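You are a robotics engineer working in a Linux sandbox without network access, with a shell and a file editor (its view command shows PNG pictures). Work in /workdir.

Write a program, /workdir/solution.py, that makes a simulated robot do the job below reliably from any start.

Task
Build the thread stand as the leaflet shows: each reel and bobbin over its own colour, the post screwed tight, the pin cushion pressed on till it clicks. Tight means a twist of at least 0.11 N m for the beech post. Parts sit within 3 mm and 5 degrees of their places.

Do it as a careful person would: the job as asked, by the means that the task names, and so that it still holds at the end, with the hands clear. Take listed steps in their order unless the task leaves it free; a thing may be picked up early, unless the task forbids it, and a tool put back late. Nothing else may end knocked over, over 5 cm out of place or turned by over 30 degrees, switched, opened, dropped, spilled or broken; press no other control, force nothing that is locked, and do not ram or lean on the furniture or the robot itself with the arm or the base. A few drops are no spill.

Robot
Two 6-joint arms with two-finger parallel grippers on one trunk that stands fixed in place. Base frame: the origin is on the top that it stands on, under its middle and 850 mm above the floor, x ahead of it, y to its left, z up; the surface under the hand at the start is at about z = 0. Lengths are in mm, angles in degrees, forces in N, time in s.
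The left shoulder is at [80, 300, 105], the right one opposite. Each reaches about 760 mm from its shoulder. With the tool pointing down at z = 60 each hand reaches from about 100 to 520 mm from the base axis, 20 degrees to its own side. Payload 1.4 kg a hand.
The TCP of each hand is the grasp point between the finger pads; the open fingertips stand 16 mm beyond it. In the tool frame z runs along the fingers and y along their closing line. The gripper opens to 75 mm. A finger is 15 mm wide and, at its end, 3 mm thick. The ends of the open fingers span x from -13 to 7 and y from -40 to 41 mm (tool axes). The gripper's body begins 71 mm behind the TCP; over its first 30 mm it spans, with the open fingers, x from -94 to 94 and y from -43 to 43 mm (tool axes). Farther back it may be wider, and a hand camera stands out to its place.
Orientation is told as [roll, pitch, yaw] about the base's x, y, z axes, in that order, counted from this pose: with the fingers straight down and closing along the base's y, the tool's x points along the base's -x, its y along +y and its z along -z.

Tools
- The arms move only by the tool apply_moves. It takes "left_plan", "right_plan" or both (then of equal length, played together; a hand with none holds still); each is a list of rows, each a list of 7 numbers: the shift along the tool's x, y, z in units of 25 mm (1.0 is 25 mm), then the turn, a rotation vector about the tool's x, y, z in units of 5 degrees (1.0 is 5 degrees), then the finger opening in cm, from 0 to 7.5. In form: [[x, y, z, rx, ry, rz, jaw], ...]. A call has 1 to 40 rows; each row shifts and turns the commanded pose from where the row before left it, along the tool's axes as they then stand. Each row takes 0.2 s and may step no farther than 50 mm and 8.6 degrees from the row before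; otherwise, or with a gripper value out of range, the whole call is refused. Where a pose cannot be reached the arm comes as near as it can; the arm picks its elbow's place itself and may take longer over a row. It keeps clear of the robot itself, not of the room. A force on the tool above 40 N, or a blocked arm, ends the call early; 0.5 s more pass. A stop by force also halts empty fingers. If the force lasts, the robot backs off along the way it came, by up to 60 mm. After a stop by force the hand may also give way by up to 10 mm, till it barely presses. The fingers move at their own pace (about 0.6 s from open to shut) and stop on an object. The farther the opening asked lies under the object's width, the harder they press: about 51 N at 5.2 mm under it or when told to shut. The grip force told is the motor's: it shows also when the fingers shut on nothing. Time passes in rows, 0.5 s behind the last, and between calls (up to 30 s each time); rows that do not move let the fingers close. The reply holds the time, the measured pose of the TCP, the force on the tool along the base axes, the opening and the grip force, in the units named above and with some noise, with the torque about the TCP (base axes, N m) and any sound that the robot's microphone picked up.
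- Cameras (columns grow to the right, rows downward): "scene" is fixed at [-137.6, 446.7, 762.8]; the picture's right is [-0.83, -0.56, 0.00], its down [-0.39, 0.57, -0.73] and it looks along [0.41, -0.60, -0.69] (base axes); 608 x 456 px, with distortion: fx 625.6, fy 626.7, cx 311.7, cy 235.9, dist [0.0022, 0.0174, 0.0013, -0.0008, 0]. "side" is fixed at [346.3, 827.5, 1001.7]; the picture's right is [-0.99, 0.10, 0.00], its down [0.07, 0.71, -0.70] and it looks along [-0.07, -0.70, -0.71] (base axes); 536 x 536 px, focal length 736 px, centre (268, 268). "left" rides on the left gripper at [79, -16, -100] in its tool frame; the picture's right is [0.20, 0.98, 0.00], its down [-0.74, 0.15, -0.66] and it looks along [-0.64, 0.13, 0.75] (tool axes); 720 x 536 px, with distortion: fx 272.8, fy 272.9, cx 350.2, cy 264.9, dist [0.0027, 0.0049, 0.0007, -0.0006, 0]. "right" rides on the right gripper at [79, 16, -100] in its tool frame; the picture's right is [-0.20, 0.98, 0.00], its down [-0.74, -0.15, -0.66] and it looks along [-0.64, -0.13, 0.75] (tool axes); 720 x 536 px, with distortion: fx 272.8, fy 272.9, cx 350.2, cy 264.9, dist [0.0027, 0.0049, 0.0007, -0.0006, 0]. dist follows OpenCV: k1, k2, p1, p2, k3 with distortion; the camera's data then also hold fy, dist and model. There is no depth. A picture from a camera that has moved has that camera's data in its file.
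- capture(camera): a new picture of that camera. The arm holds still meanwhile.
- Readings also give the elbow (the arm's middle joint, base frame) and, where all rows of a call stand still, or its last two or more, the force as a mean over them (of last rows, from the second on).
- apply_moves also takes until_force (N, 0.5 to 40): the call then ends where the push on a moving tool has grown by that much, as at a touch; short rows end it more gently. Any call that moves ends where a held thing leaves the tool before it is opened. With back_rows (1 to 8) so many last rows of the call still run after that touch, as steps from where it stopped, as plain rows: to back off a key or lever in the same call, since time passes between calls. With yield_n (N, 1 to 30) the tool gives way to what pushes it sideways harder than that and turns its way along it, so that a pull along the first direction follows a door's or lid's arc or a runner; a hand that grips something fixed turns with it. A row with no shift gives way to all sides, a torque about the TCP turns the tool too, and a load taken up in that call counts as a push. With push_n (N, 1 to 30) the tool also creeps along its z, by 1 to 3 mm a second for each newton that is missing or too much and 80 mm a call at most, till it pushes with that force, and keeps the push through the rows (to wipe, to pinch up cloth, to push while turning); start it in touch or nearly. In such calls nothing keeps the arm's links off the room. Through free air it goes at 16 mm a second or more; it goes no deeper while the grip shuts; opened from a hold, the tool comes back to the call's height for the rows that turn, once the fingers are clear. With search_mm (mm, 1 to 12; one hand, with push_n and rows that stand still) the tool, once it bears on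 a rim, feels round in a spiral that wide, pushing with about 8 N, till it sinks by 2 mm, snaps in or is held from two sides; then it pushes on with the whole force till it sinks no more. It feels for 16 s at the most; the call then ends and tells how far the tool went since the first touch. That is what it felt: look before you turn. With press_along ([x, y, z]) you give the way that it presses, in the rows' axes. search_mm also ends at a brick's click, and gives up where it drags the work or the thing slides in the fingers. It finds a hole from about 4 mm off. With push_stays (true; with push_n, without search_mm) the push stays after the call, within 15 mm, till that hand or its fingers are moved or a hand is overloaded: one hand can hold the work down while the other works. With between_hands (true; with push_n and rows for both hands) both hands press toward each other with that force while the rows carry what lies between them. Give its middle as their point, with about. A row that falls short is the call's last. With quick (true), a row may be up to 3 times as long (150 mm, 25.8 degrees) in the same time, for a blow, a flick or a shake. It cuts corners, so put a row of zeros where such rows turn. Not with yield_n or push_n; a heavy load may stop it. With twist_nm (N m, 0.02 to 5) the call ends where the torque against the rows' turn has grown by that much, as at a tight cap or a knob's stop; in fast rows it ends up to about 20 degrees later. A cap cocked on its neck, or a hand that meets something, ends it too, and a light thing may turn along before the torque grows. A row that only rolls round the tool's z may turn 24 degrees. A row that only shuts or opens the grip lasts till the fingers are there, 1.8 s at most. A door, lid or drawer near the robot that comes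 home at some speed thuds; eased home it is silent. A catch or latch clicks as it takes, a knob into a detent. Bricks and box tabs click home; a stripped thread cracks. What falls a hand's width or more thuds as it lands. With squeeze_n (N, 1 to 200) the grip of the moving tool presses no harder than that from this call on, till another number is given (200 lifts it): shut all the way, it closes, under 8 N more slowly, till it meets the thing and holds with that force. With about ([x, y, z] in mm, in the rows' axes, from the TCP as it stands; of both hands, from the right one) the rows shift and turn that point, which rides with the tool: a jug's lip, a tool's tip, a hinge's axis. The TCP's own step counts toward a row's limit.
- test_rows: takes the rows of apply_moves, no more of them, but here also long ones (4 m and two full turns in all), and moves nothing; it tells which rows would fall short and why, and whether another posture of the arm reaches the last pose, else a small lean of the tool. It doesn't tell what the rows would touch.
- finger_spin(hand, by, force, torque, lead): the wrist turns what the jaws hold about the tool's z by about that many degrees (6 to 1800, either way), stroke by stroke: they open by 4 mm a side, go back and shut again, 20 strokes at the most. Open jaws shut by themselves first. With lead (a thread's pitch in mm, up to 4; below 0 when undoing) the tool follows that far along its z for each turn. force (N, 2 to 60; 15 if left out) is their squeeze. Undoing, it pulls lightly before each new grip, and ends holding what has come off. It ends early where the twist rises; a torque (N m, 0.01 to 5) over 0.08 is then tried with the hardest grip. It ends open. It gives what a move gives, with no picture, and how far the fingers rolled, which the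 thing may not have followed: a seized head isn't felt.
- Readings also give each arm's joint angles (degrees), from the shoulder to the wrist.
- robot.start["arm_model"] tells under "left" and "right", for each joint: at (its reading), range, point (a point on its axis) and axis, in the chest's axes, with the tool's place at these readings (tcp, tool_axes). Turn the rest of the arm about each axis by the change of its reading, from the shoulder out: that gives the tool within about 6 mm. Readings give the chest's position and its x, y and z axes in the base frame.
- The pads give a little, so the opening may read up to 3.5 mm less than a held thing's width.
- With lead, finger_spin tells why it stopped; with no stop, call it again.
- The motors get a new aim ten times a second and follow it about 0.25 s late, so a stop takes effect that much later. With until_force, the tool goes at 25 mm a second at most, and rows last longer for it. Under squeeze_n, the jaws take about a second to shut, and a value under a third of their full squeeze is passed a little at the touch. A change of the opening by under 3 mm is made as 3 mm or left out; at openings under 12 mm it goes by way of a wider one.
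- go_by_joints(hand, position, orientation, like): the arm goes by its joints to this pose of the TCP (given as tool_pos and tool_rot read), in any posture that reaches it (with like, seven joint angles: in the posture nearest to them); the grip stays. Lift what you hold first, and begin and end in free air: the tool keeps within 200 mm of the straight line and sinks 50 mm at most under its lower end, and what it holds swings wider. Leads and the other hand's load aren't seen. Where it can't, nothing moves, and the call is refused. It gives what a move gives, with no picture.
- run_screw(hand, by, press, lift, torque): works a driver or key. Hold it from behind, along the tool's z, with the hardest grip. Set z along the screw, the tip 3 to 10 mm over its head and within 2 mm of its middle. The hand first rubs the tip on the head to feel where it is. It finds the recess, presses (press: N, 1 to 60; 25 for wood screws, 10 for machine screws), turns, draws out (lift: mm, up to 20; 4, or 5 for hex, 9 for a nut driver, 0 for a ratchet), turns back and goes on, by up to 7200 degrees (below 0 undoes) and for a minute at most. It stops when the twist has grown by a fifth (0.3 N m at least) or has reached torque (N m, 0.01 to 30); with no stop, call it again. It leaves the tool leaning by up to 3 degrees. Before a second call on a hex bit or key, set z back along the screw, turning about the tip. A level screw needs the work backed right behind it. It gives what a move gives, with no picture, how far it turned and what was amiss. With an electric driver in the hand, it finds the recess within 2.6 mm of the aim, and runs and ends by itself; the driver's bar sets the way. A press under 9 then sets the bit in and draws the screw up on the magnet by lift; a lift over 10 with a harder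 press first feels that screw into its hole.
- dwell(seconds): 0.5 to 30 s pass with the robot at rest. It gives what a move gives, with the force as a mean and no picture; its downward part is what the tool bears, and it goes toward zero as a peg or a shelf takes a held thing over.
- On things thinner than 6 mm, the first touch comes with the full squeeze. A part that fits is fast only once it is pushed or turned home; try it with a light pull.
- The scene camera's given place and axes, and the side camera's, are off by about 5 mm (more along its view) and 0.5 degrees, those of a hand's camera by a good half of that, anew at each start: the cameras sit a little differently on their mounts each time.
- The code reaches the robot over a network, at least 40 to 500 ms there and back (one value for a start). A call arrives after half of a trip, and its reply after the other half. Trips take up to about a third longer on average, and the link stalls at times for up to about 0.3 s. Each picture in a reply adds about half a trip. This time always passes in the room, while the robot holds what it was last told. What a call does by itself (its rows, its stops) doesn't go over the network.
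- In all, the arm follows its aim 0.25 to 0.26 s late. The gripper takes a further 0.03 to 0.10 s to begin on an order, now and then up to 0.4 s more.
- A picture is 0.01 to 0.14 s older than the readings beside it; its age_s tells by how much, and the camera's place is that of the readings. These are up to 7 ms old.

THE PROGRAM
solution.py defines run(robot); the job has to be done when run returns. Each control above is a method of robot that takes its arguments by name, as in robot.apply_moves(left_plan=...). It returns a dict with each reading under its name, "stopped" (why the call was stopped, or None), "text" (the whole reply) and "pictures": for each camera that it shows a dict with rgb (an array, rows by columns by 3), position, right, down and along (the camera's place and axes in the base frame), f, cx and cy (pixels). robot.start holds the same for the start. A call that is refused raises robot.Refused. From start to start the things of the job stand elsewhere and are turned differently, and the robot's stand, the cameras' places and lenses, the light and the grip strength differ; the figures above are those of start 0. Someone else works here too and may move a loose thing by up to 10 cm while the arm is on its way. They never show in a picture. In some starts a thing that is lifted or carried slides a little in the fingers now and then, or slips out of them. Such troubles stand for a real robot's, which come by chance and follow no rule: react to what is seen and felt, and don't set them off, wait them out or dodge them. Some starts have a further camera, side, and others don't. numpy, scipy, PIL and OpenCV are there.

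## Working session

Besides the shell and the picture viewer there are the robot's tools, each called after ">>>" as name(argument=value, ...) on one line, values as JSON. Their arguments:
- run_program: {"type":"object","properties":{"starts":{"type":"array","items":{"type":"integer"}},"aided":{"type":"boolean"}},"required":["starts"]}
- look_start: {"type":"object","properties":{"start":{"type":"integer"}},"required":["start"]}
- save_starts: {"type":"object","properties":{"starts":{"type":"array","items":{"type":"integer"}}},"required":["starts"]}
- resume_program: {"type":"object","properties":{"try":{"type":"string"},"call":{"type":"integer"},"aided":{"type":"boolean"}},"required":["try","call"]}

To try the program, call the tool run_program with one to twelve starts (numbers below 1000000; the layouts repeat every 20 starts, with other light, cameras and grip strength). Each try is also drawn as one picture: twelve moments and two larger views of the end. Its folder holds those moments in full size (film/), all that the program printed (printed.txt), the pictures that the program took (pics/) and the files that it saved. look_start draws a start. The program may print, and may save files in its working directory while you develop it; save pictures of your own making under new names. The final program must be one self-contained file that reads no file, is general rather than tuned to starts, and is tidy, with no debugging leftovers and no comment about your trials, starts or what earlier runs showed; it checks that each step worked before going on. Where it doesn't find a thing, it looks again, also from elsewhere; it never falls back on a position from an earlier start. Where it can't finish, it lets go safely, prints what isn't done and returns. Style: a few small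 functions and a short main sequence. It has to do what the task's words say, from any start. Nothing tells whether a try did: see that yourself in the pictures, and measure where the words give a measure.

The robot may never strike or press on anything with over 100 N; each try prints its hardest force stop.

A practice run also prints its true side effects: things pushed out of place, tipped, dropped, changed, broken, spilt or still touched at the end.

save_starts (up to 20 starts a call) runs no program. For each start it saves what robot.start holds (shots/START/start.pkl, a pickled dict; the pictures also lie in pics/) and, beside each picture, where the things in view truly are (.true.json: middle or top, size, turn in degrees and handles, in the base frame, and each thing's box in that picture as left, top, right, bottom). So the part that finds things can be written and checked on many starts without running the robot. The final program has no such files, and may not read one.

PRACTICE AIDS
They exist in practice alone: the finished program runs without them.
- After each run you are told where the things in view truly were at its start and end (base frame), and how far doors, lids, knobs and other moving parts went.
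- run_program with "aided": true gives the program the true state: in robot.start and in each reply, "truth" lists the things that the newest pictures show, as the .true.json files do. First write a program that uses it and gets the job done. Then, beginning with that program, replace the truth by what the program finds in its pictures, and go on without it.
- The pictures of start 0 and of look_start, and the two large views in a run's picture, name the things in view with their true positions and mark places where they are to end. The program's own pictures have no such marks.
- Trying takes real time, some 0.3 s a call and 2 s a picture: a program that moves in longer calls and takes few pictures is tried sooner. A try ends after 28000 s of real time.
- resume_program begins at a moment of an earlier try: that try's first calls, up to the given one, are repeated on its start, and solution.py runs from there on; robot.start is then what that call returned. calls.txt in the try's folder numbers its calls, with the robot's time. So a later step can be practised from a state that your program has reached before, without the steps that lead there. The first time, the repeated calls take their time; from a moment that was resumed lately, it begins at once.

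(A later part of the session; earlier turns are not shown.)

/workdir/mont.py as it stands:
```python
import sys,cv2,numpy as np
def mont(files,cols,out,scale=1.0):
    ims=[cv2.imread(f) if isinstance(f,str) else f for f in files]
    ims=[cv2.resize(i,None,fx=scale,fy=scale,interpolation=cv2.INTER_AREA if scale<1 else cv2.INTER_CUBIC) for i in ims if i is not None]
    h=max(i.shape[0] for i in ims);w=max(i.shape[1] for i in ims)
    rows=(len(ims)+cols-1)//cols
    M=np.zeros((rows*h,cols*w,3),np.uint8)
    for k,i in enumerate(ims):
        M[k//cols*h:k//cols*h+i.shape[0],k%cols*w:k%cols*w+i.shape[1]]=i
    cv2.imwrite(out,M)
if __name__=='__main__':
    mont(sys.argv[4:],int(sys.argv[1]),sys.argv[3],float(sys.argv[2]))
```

View /workdir/v/a.png

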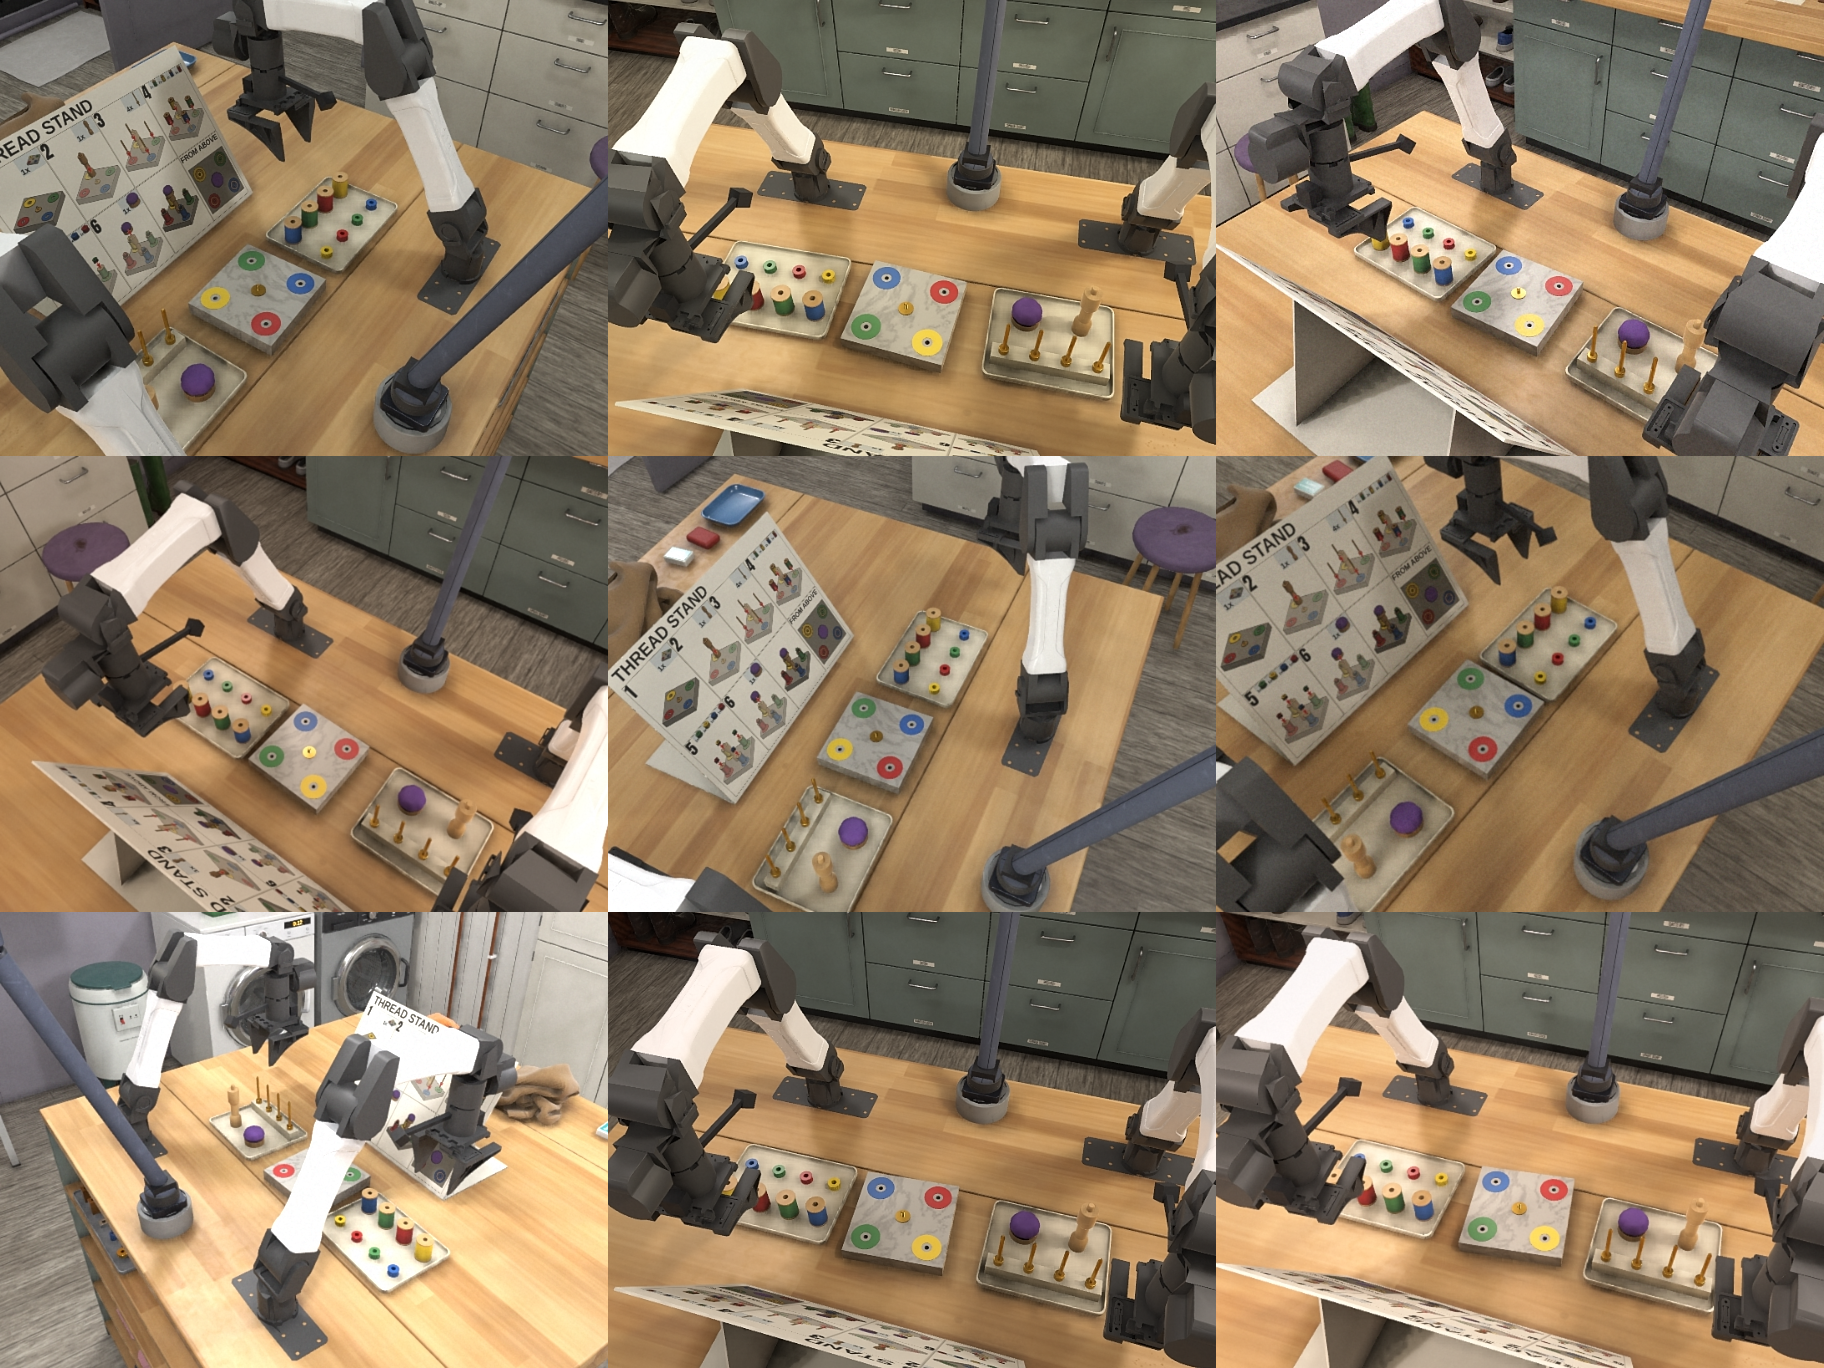

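View /workdir/v/b.png

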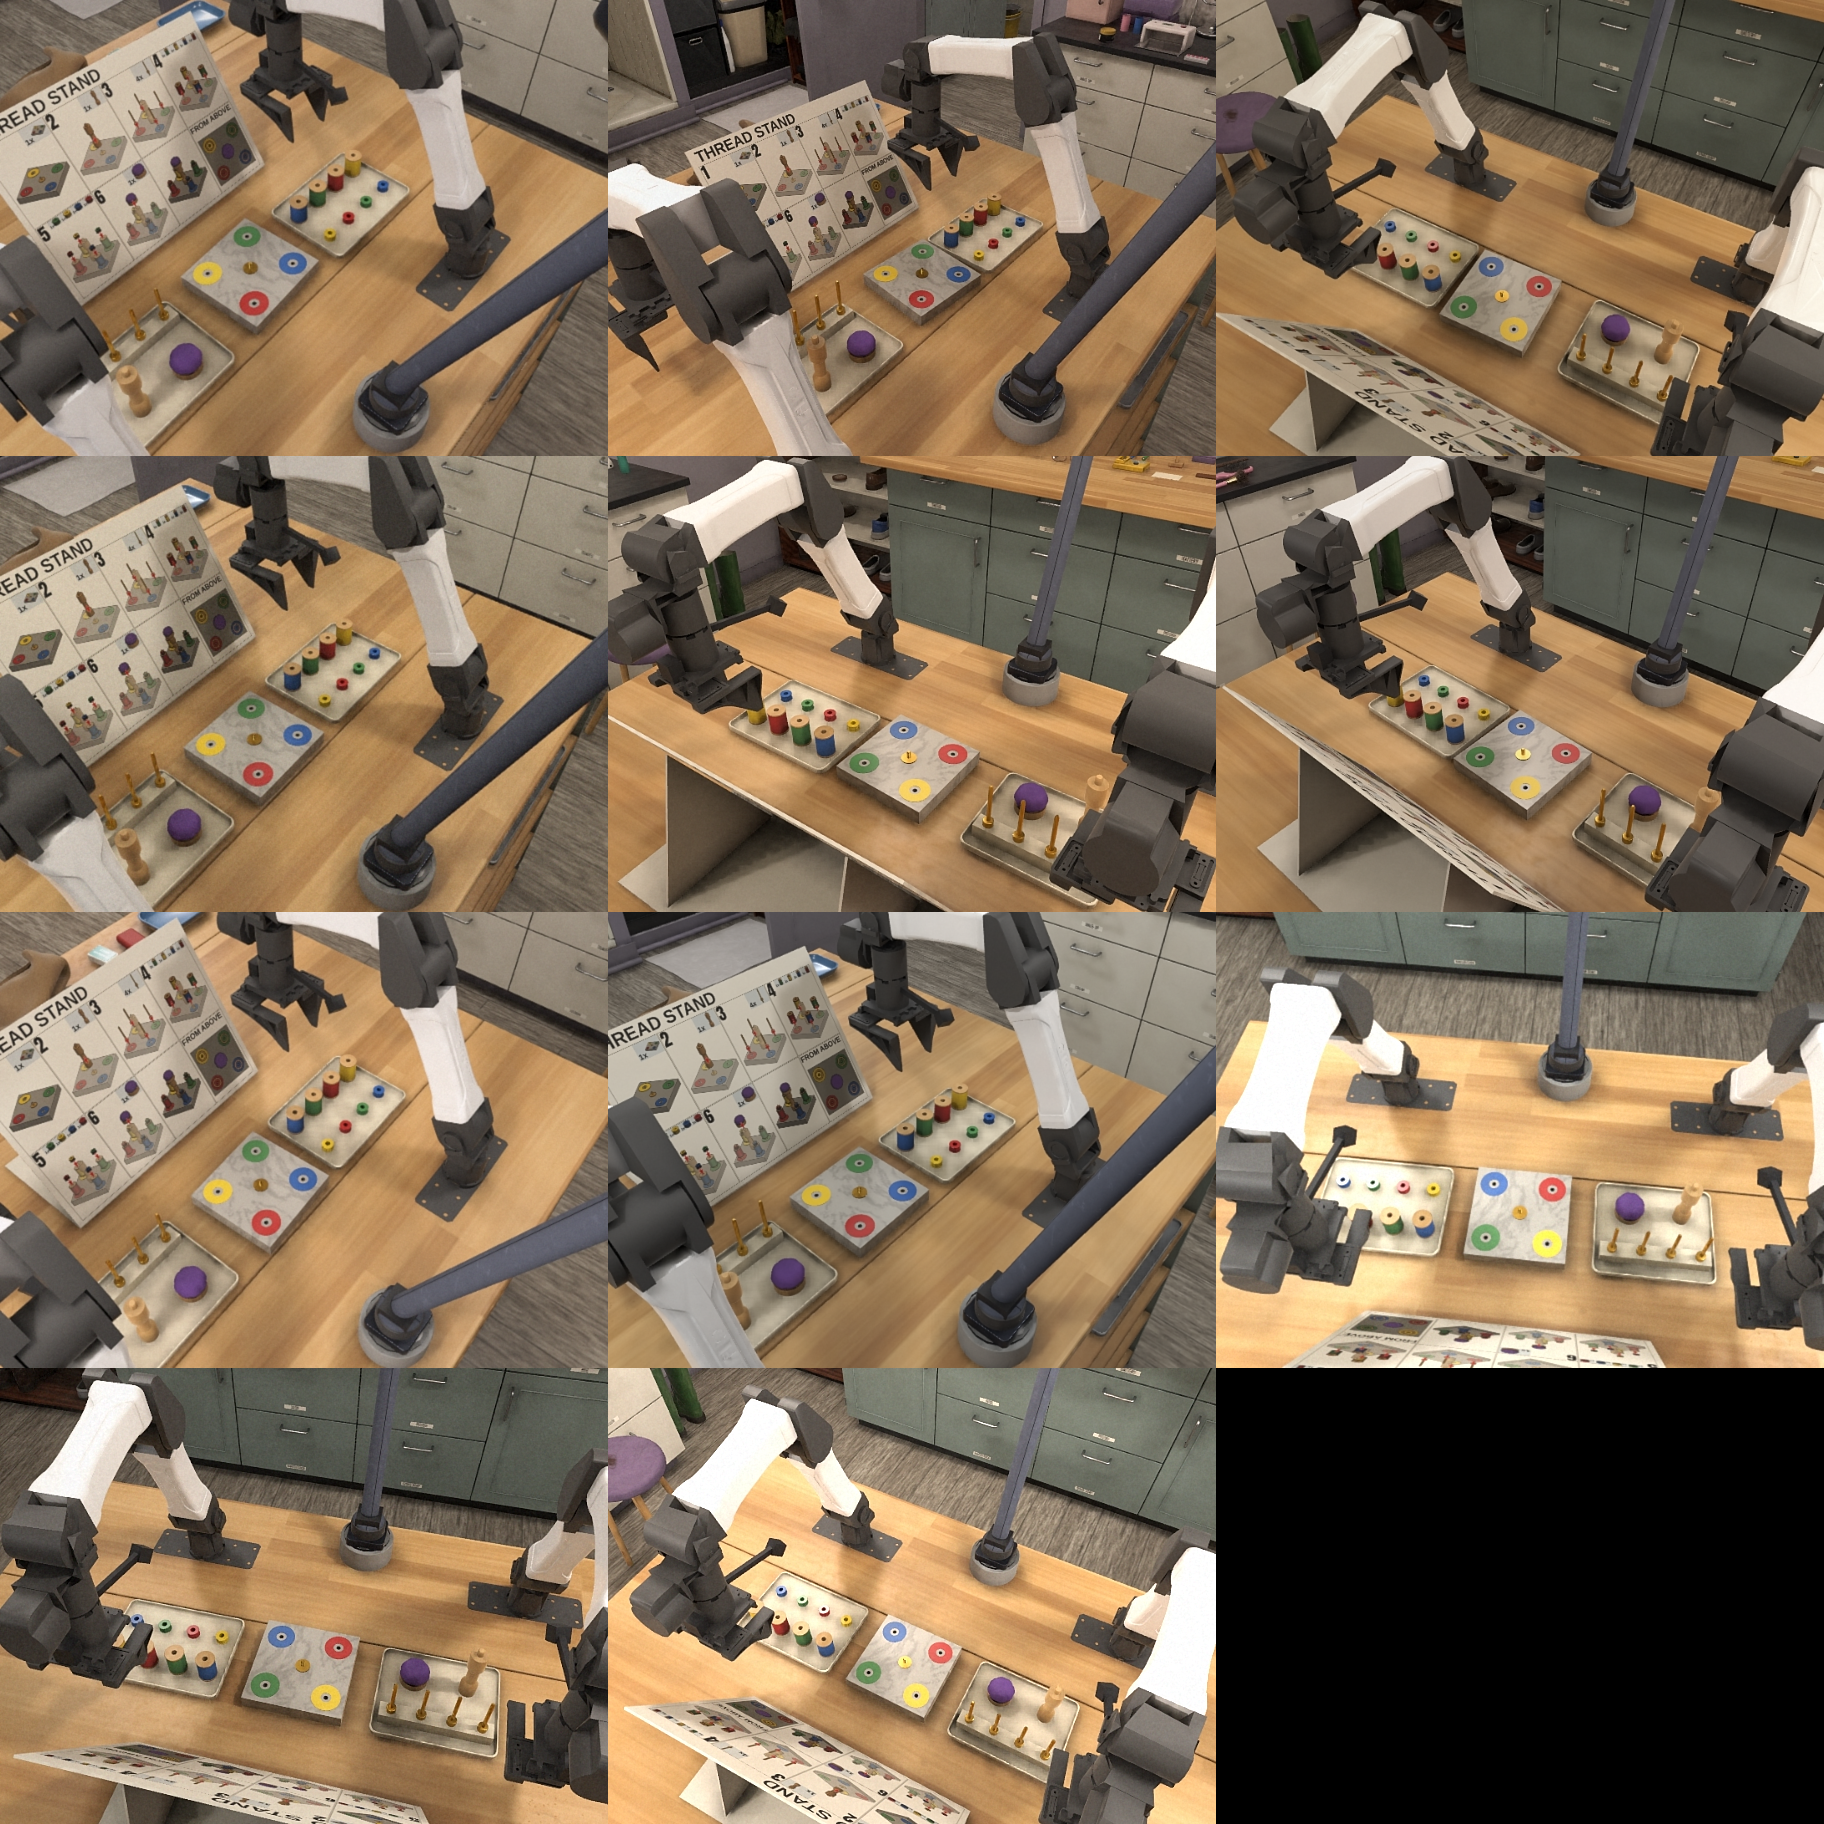

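```bash
cd /workdir; python3 - <<'E'
import cv2
from mont import mont
a=cv2.imread('shots/0/pics/000_scene.png')[30:320,0:270]
b=cv2.imread('shots/4/pics/000_scene.png')[40:360,0:270]
mont([a,b],2,'v/a.png',3.2)
E
python3 mont.py 4 0.85 v/b.png shots/{0,1,2,3,4,6,10,17}/pics/000_side.png
```

```text
(no output)
```

View /workdir/v/a.png

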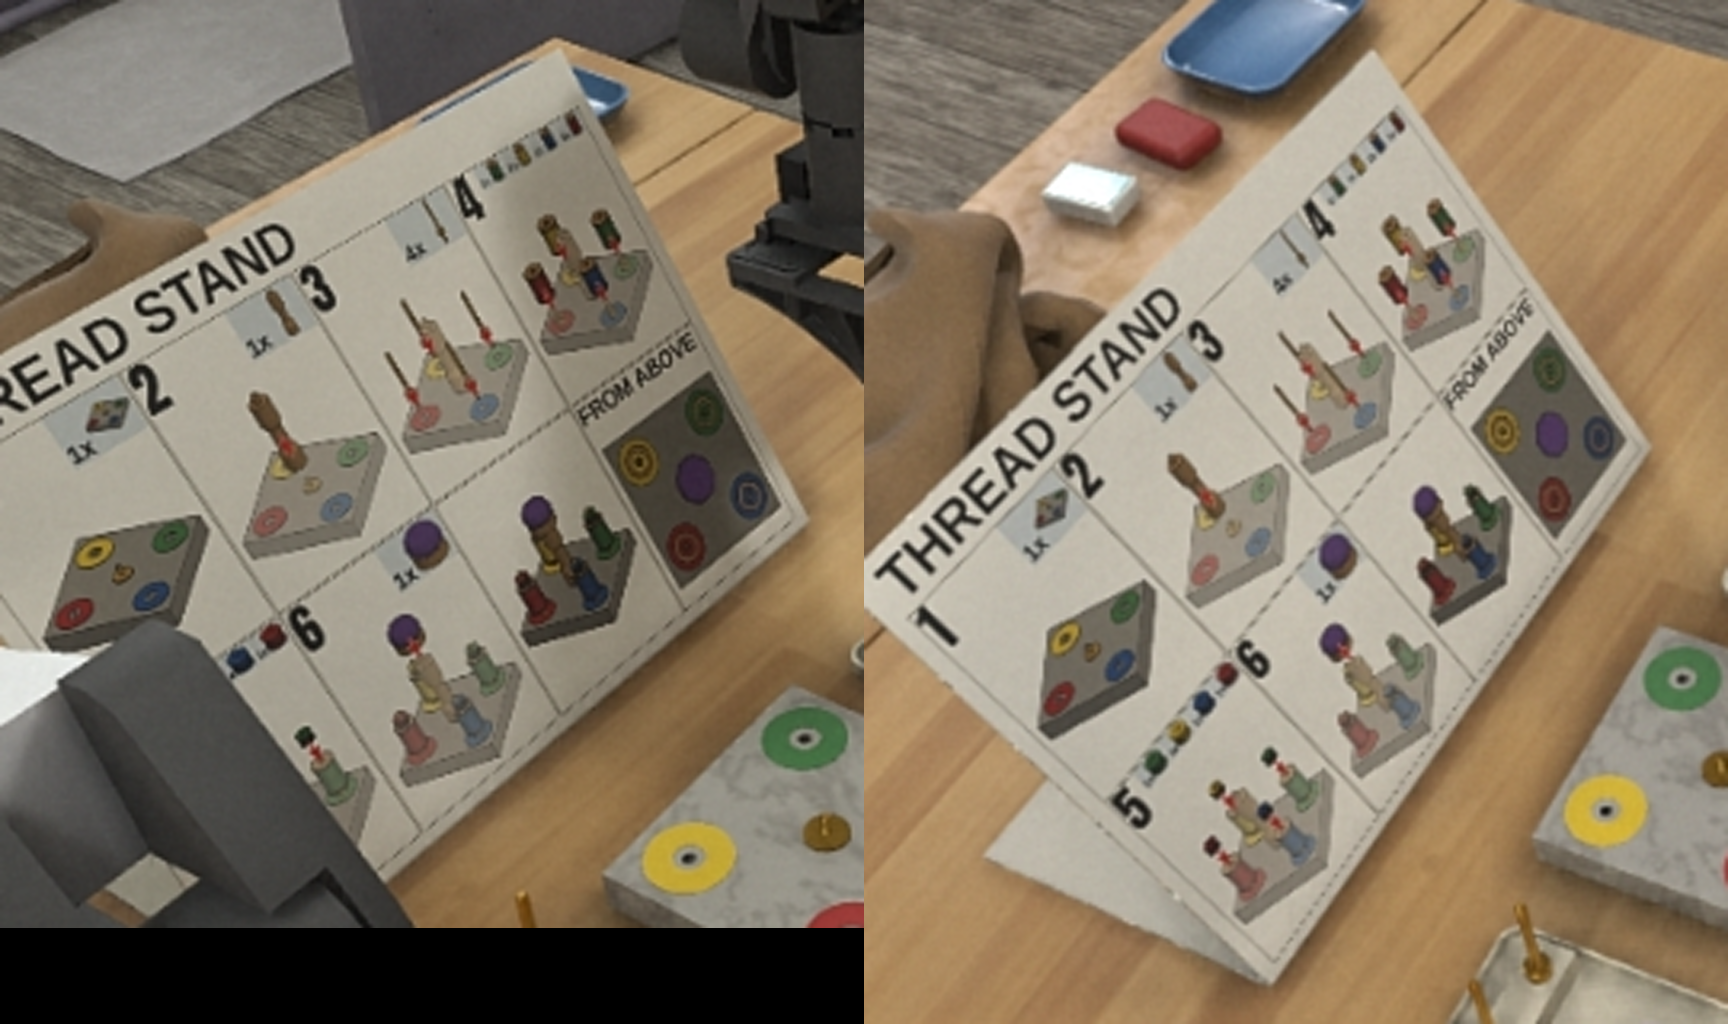

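View /workdir/v/b.png

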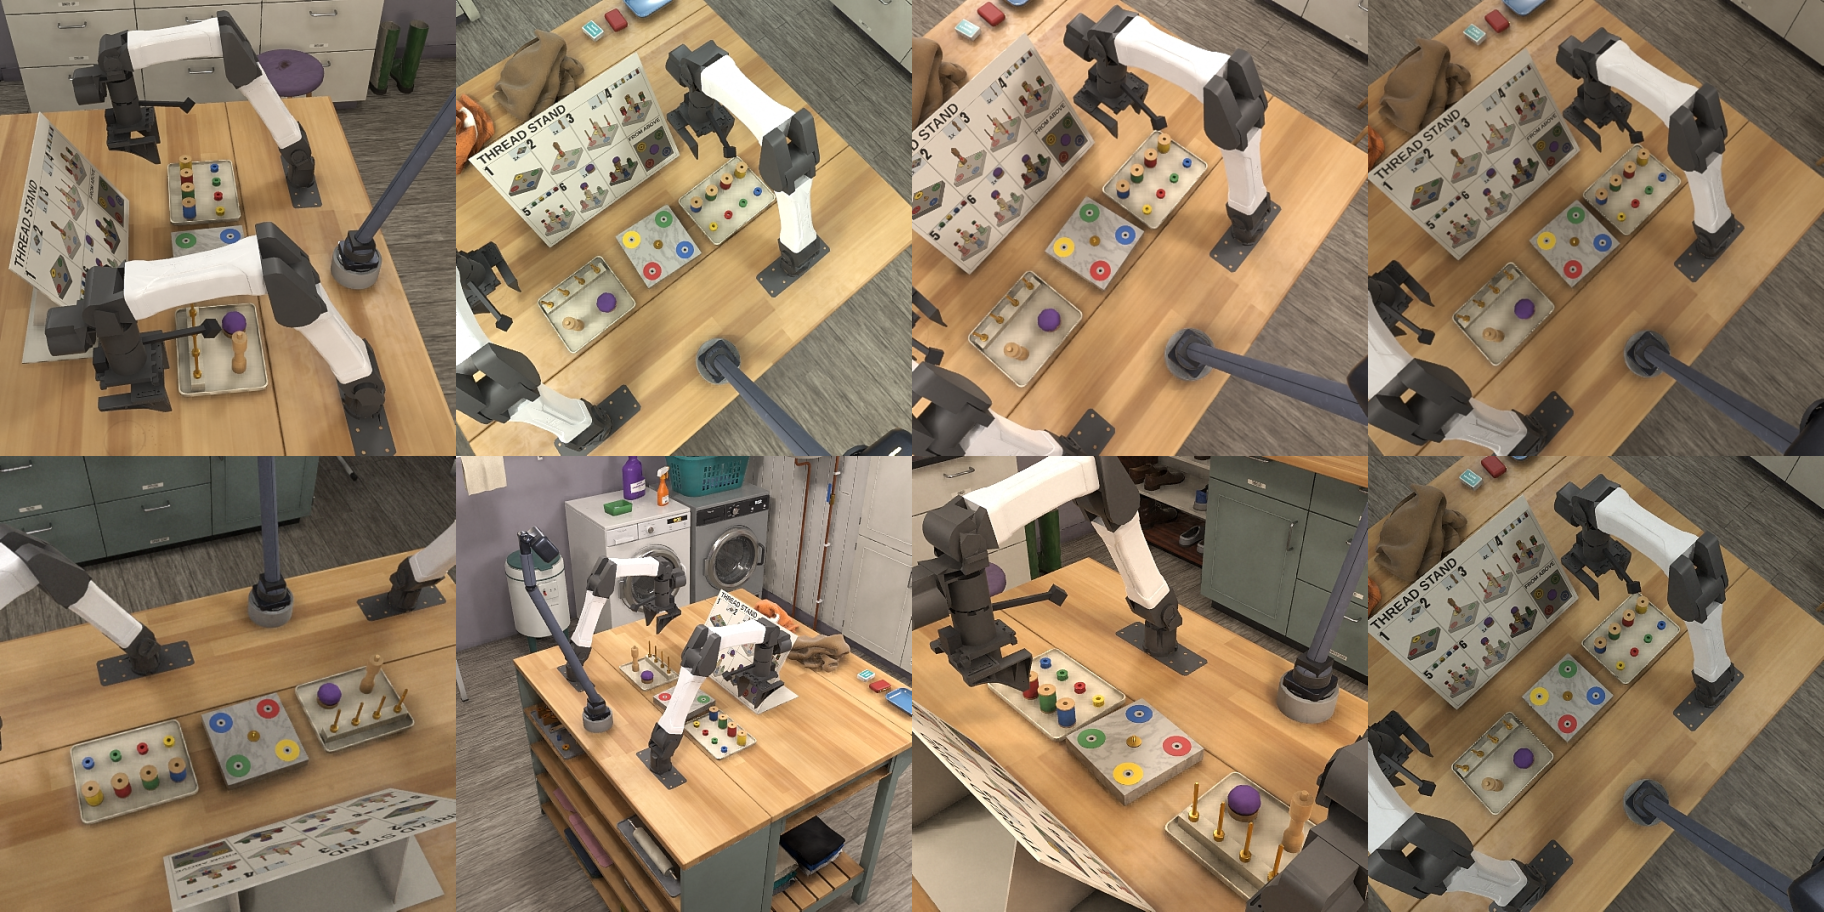

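```bash
cd /workdir; cat > solution.py <<'E'
import numpy as np, pickle, time
from scipy.spatial.transform import Rotation as Rot
R0=np.diag([-1.,1,-1])
def rot(rpy): return Rot.from_euler('xyz',rpy,degrees=True).as_matrix()@R0
LOG=[]
class Arm:
    def __init__(s,robot,h):
        s.r=robot;s.h=h;s.last=robot.start
        s.p=np.array(robot.start[h+'_tool_pos']);s.R=rot(robot.start[h+'_tool_rot']);s.jaw=7.5
    def go(s,p,rpy,step=30,**kw):
        p=np.array(p,float);R=rot(rpy)
        rv=Rot.from_matrix(s.R.T@R).as_rotvec(degrees=True)
        n=int(max(1,np.ceil(np.linalg.norm(p-s.p)/step),np.ceil(np.linalg.norm(rv)/7)))
        rows=[];Rc=s.R
        for i in range(n):
            rows.append([*(Rc.T@(p-s.p)/n/25),*(rv/n/5),s.jaw]);Rc=Rc@Rot.from_rotvec(rv/n,degrees=True).as_matrix()
        rows.append([0]*6+[s.jaw])
        t=time.time()
        o=s.r.apply_moves(**{s.h+'_plan':[list(map(float,r)) for r in rows]},**kw)
        s.p=p;s.R=R;s.last=o
        print(s.h,'cmd',p,rpy,'got',o[s.h+'_tool_pos'],o[s.h+'_tool_rot'],o[s.h+'_joint angles'],o[s.h+'_ft_force'],o['t'],o['stopped'],list(o['pictures']),round(time.time()-t,1))
        return o
    def cap(s,c=None):
        t=time.time()
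        o=s.r.capture(camera=c or s.h);LOG.append(o);print('cap',list(o),round(time.time()-t,1)) if len(LOG)<2 else None
        return o
def run(robot):
    L=Arm(robot,'left');R=Arm(robot,'right')
    o=L.go([390,294,200],[0,0,0]);print(o['text'])
    o=L.cap();print(o['text'])
    for p,r in [([280,200,200],[0,0,0]),([280,130,160],[0,0,0]),([250,130,150],[0,0,-20]),([300,0,180],[0,0,-45]),([298,-52,120],[0,0,-45]),([298,-52,80],[0,0,-45]),([298,-52,80],[0,0,0]),([298,-52,180],[0,0,0]),([300,300,200],[0,0,0])]:
        L.go(p,r);L.cap()
    L.cap('scene')
    for p,r in [([390,-294,170],[0,0,0]),([300,-275,150],[0,0,0]),([300,-275,80],[0,0,0]),([265,-250,45],[0,0,0]),([300,-200,150],[0,0,20]),([298,-52,150],[0,0,45]),([298,-52,80],[0,0,45]),([298,-52,180],[0,0,45]),([300,-300,200],[0,0,0])]:
        R.go(p,r);R.cap()
    pickle.dump(LOG,open('log.pkl','wb'))
E
```

```text
(no output)
```

>>> run_program(starts=[0], aided=true)

```text
start 0: the program ran to its end; ended at 32 s after 39 calls; force stops 0; side effects: none; picture: runs/002_start0/film.png
truly, at the start (base frame, mm): stone stand foot middle [298.0, -52.0, 21.0], turned -88.0 degrees; brass spindle middle [345.0, 232.0, 53.0], turned -90.0 degrees; red cotton reel middle [335.0, -300.0, 25.0], turned -90.0 degrees; red machine bobbin middle [265.0, -250.0, 10.0], turned -90.0 degrees; brass spindle middle [345.0, 187.0, 53.0], turned -90.0 degrees; blue cotton reel middle [335.0, -198.0, 25.0], turned -90.0 degrees; blue machine bobbin middle [265.0, -352.0, 10.0], turned -90.0 degrees; brass spindle middle [345.0, 143.0, 53.0], turned -90.0 degrees; yellow cotton reel middle [335.0, -352.0, 25.0], turned -90.0 degrees; yellow machine bobbin middle [265.0, -199.0, 10.0], turned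 -90.0 degrees; brass spindle middle [345.0, 97.0, 53.0], turned -90.0 degrees; green cotton reel middle [335.0, -249.0, 25.0], turned -90.0 degrees; green machine bobbin middle [265.0, -301.0, 10.0], turned -90.0 degrees; beech post middle [268.0, 210.0, 58.0], turned -90.0 degrees; purple pin cushion middle [268.0, 125.0, 22.0], turned -90.0 degrees; reel tray middle [300.0, -275.0, 6.0], turned -90.0 degrees
truly, at the end (base frame, mm): stone stand foot middle [363.0, -66.0, 21.0], turned -86.0 degrees; brass spindle middle [345.0, 232.0, 53.0], turned -90.0 degrees; red cotton reel middle [335.0, -301.0, 25.0], turned -90.0 degrees; red machine bobbin middle [265.0, -250.0, 10.0], turned -90.0 degrees; brass spindle middle [345.0, 187.0, 53.0], turned -90.0 degrees; blue cotton reel middle [335.0, -199.0, 25.0], turned -90.0 degrees; blue machine bobbin middle [265.0, -352.0, 10.0], turned -90.0 degrees; brass spindle middle [345.0, 143.0, 53.0], turned -90.0 degrees; yellow cotton reel middle [335.0, -352.0, 25.0], turned -90.0 degrees; yellow machine bobbin middle [265.0, -199.0, 10.0], turned -90.0 degrees; brass spindle middle [345.0, 97.0, 53.0], turned -90.0 degrees; green cotton reel middle [335.0, -250.0, 25.0], turned -90.0 degrees; green machine bobbin middle [267.0, -300.0, 10.0], turned -91.0 degrees; beech post middle [268.0, 210.0, 58.0], turned -90.0 degrees; purple pin cushion middle [268.0, 125.0, 22.0], turned -90.0 degrees; reel tray middle [300.0, -275.0, 6.0], turned -90.0 degrees
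0.] [0, 0, -20] got [253.2, 127.9, 105.1] [-0.5, 1.1, -18.6] [37.9, 7.0, 0.0, 101.9, 72.0, 89.2, 19.3] [2.6, -1.5, 1.4] 5.9 None [] 1.3
left cmd [300.   0. 180.] [0, 0, -45] got [305.9, 0.2, 131.5] [-1.3, -3.2, -42.1] [49.5, 34.7, 0.0, 57.3, 84.7, 89.2, 7.4] [-2.3, 2.6, -2.5] 7.5 None [] 1.6
left cmd [298. -52. 120.] [0, 0, -45] got [297.9, -38.8, 78.2] [-0.7, 0.1, -43.5] [53.6, 44.9, 0.0, 52.8, 82.2, 89.3, 10.1] [-2.1, 3.5, -1.1] 9.0 None [] 1.4
left cmd [298. -52.  80.] [0, 0, -45] got [296.6, -37.0, 45.9] [-0.6, 1.0, -43.4] [53.6, 44.9, 0.0, 60.5, 75.5, 89.2, 10.2] [2.4, -3.5, 6.8] 10.2 None [] 1.4
left cmd [298. -52.  80.] [0, 0, 0] got [275.8, -31.7, 48.8] [1.8, 5.4, -1.3] [50.9, 40.4, 0.0, 68.4, 76.1, 87.0, 49.4] [-0.3, -0.4, 7.3] 12.4 None [] 3.5
left cmd [298. -52. 180.] [0, 0, 0] got [305.7, -54.6, 123.1] [-4.7, -2.4, 1.1] [50.3, 40.0, 0.0, 50.8, 84.1, 89.0, 51.3] [-1.6, 2.4, -1.9] 13.9 None [] 1.9
left cmd [300. 300. 200.] [0, 0, 0] got [294.4, 310.6, 130.7] [-0.3, 0.7, 2.6] [-2.8, 1.9, 0.0, 101.5, 77.2, 89.7, -0.2] [2.5, -0.1, 1.0] 17.1 None [] 3.3
right cmd [ 390. -294.  170.] [0, 0, 0] got [410.2, -292.6, 149.0] [0.7, -3.7, -0.2] [0.8, 24.8, 0.0, 68.2, 83.3, 89.4, 1.0] [-0.8, 0.4, -2.6] 18.3 None [] 1.1
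right cmd [ 300. -275.  150.] [0, 0, 0] got [300.2, -275.7, 136.0] [0.6, 0.9, 0.0] [4.5, 3.6, 0.0, 98.6, 78.7, 89.3, 4.5] [3.3, 0.0, 0.8] 19.9 None [] 1.7
right cmd [ 300. -275.   80.] [0, 0, 0] got [301.3, -276.4, 71.4] [0.7, -0.9, 0.0] [4.4, 3.6, 0.0, 113.0, 62.5, 89.3, 4.4] [-0.1, 0.1, 1.0] 21.4 None [] 1.3
right cmd [ 265. -250.   45.] [0, 0, 0] got [263.9, -253.2, 32.0] [0.4, 1.4, 0.1] [10.3, 1.1, 0.0, 125.4, 54.7, 89.4, 10.3] [2.5, -0.6, 1.7] 22.6 None [] 2.1
right cmd [ 300. -200.  150.] [0, 0, 20] got [299.8, -200.0, 137.8] [0.6, -1.1, 18.9] [21.8, 5.8, 0.0, 95.3, 77.7, 89.4, 2.9] [-1.9, -2.0, -1.2] 24.4 None [] 3.3
right cmd [298. -52. 150.] [0, 0, 45] got [299.2, -50.1, 140.2] [0.6, -1.4, 44.1] [45.8, 25.7, 0.0, 69.2, 83.6, 89.5, 1.7] [-3.0, -2.8, -2.3] 26.3 None [] 1.6
right cmd [298. -52.  80.] [0, 0, 45] got [298.4, -51.3, 70.2] [0.5, -0.5, 44.2] [45.8, 26.0, 0.0, 84.9, 68.5, 89.5, 1.6] [0.4, 1.3, 0.8] 27.7 None [] 1.3
right cmd [298. -52. 180.] [0, 0, 45] got [308.7, -40.7, 153.3] [0.7, -4.9, 44.3] [45.8, 26.1, 0.0, 65.2, 83.8, 89.5, 1.5] [-3.5, -2.8, -2.3] 29.1 None [] 1.3
right cmd [ 300. -300.  200.] [0, 0, 0] got [303.8, -301.9, 167.3] [0.1, -0.5, -0.4] [-0.5, 3.6, 0.0, 91.1, 84.8, 89.9, -0.1] [2.7, 0.8, 0.5] 31.8 None [] 2.5
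```

```bash
cd /workdir; ls runs/002_start0 runs/002_start0/pics | head -40; head -c 4500 runs/002_start0/printed.txt; head -5 runs/002_start0/calls.txt | cut -c1-300
```

```text
runs/002_start0:
calls.txt
film
film.png
log.pkl
pics
printed.txt
solution.py

runs/002_start0/pics:
000_left.json
000_left.png
000_right.json
000_right.png
000_scene.json
000_scene.png
000_side.json
000_side.png
002_left.json
002_left.png
004_left.json
004_left.png
006_left.json
006_left.png
009_left.json
009_left.png
011_left.json
011_left.png
013_left.json
013_left.png
015_left.json
015_left.png
018_left.json
018_left.png
020_left.json
020_left.png
022_left.json
022_left.png
023_scene.json
023_scene.png
left cmd [390. 294. 200.] [0, 0, 0] got [403.5, 294.2, 150.3] [-0.7, -2.0, 0.2] [0.5, 25.0, 0.0, 68.0, 85.1, 89.3, 0.8] [-2.0, -0.4, -2.0] 1.2 None [] 1.1
t: 1.2
left_tool_pos: [403.5, 294.2, 150.3]
left_tool_rot: [-0.7, -2.0, 0.2]
left_ft_force: [-2.0, -0.4, -2.0]
left_ft_torque: [-0.04, -0.12, 0.0]
left_grip_width: 75.0
left_gripper_force: 0.1
left_joint angles: [0.5, 25.0, 0.0, 68.0, 85.1, 89.3, 0.8]
left_elbow: [190.8, 298.9, 343.9]
left hand out of reach, approached as far as the arm can: row 3 (row 3: joint 4 at its end (1 is at the shoulder); short by 22.0 mm and 0.0 degrees)
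right_tool_pos: [398.3, -293.6, 127.3]
right_tool_rot: [0.7, 0.2, -0.3]
right_ft_force: [0.1, 0.4, 0.3]
right_ft_torque: [0.0, -0.01, -0.01]
right_grip_width: 75.0
right_gripper_force: 0.2
right_joint angles: [0.6, 25.0, 0.0, 73.4, 81.7, 89.3, 0.9]
right_elbow: [192.0, -299.0, 343.9]
left joints allow a turn about the tool's z of: [120.0, -120.0]
chest position: [-0.0, -0.1, 105.1]
chest axes: [[1.0, 0.0, 0.0], [0.0, 1.0, 0.0], [0.0, 0.0, 1.0]]
cap ['stopped', 'text', 'taken', 'truth', 'pictures'] 0.8
taken
left cmd [280. 200. 200.] [0, 0, 0] got [281.5, 200.1, 155.4] [-0.7, 0.9, -0.4] [20.1, 3.4, 0.0, 94.4, 82.9, 89.0, 19.6] [2.1, 0.5, 1.9] 3.0 None [] 1.7
left cmd [280. 130. 160.] [0, 0, 0] got [281.7, 129.5, 119.9] [-1.2, 0.0, -0.3] [32.2, 9.0, 0.0, 96.0, 74.4, 89.0, 31.9] [-1.1, 0.3, 0.4] 4.5 None [] 1.3
left cmd [250. 130. 150.] [0, 0, -20] got [253.2, 127.9, 105.1] [-0.5, 1.1, -18.6] [37.9, 7.0, 0.0, 101.9, 72.0, 89.2, 19.3] [2.6, -1.5, 1.4] 5.9 None [] 1.3
left cmd [300.   0. 180.] [0, 0, -45] got [305.9, 0.2, 131.5] [-1.3, -3.2, -42.1] [49.5, 34.7, 0.0, 57.3, 84.7, 89.2, 7.4] [-2.3, 2.6, -2.5] 7.5 None [] 1.6
left cmd [298. -52. 120.] [0, 0, -45] got [297.9, -38.8, 78.2] [-0.7, 0.1, -43.5] [53.6, 44.9, 0.0, 52.8, 82.2, 89.3, 10.1] [-2.1, 3.5, -1.1] 9.0 None [] 1.4
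left cmd [298. -52.  80.] [0, 0, -45] got [296.6, -37.0, 45.9] [-0.6, 1.0, -43.4] [53.6, 44.9, 0.0, 60.5, 75.5, 89.2, 10.2] [2.4, -3.5, 6.8] 10.2 None [] 1.4
left cmd [298. -52.  80.] [0, 0, 0] got [275.8, -31.7, 48.8] [1.8, 5.4, -1.3] [50.9, 40.4, 0.0, 68.4, 76.1, 87.0, 49.4] [-0.3, -0.4, 7.3] 12.4 None [] 3.5
left cmd [298. -52. 180.] [0, 0, 0] got [305.7, -54.6, 123.1] [-4.7, -2.4, 1.1] [50.3, 40.0, 0.0, 50.8, 84.1, 89.0, 51.3] [-1.6, 2.4, -1.9] 13.9 None [] 1.9
left cmd [300. 300. 200.] [0, 0, 0] got [294.4, 310.6, 130.7] [-0.3, 0.7, 2.6] [-2.8, 1.9, 0.0, 101.5, 77.2, 89.7, -0.2] [2.5, -0.1, 1.0] 17.1 None [] 3.3
right cmd [ 390. -294.  170.] [0, 0, 0] got [410.2, -292.6, 149.0] [0.7, -3.7, -0.2] [0.8, 24.8, 0.0, 68.2, 83.3, 89.4, 1.0] [-0.8, 0.4, -2.6] 18.3 None [] 1.1
right cmd [ 300. -275.  150.] [0, 0, 0] got [300.2, -275.7, 136.0] [0.6, 0.9, 0.0] [4.5, 3.6, 0.0, 98.6, 78.7, 89.3, 4.5] [3.3, 0.0, 0.8] 19.9 None [] 1.7
right cmd [ 300. -275.   80.] [0, 0, 0] got [301.3, -276.4, 71.4] [0.7, -0.9, 0.0] [4.4, 3.6, 0.0, 113.0, 62.5, 89.3, 4.4] [-0.1, 0.1, 1.0] 21.4 None [] 1.3
right cmd [ 265. -250.   45.] [0, 0, 0] got [263.9, -253.2, 32.0] [0.4, 1.4, 0.1] [10.3, 1.1, 0.0, 125.4, 54.7, 89.4, 10.3] [2.5, -0.6, 1.7] 22.6 None [] 2.1
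right cmd [ 300. -200.  150.] [0, 0, 20] got [299.8, -200.0, 137.8] [0.6, -1.1, 18.9] [21.8, 5.8, 0.0, 95.3, 77.7, 89.4, 2.9] [-1.9, -2.0, -1.2] 24.4 None [] 3.3
right cmd [298. -52. 150.] [0, 0, 45] got [299.2, -50.1, 140.2] [0.6, -1.4, 44.1] [45.8, 25.7, 0.0, 69.2, 83.6, 89.5, 1.7] [-3.0, -2.8, -2.3] 26.3 None [] 1.6
right cmd [298. -52.  80.] [0, 0, 45] got [298.4, -51.3, 70.2] [0.5, -0.5, 44.2] [45.8, 26.0, 0.0, 84.9, 68.5, 89.5, 1.6] [0.4, 1.3, 0.8] 27.7 None [] 1.3
right cmd [298. -52. 180.] [0, 0, 45] got [308.7, -40.7, 153.3] [0.7, -4.9, 44.3] [45.8, 26.1, 0.0, 65.2, 83.8, 89.5, 1.5] [-3.5, -2.8, -2.3] 29.1 None [] 1.3
right cmd [ 300. -300.  200.] [0, 0, 0] got [303.8, -301.9, 167.3] [0.1, -0.5, -0.4] [-0.5, 3.6, 0.0, 91.1, 84.8, 89.9, -0.1] [2.7, 0.8, 0.5] 31.8 None [] 2.5
1 1.2 s apply_moves
2 1.2 s capture
3 3.0 s apply_moves
4 3.1 s capture
5 4.5 s apply_moves
```

```bash
cd /workdir; ls runs/002_start0/pics/*.png | tr '\n' ' '; P=runs/002_start0/pics; python3 mont.py 2 1.3 v/a.png $P/004_left.png $P/006_left.png $P/009_left.png $P/011_left.png; python3 mont.py 2 1.3 v/b.png $(ls $P/*right.png | sed -n '3p;5p;7p;8p')
```

```text
runs/002_start0/pics/000_left.png runs/002_start0/pics/000_right.png runs/002_start0/pics/000_scene.png runs/002_start0/pics/000_side.png runs/002_start0/pics/002_left.png runs/002_start0/pics/004_left.png runs/002_start0/pics/006_left.png runs/002_start0/pics/009_left.png runs/002_start0/pics/011_left.png runs/002_start0/pics/013_left.png runs/002_start0/pics/015_left.png runs/002_start0/pics/018_left.png runs/002_start0/pics/020_left.png runs/002_start0/pics/022_left.png runs/002_start0/pics/023_scene.png runs/002_start0/pics/025_right.png runs/002_start0/pics/027_right.png runs/002_start0/pics/029_right.png runs/002_start0/pics/032_right.png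 runs/002_start0/pics/034_right.png runs/002_start0/pics/036_right.png runs/002_start0/pics/039_right.png runs/002_start0/pics/041_right.png runs/002_start0/pics/043_right.png 
```

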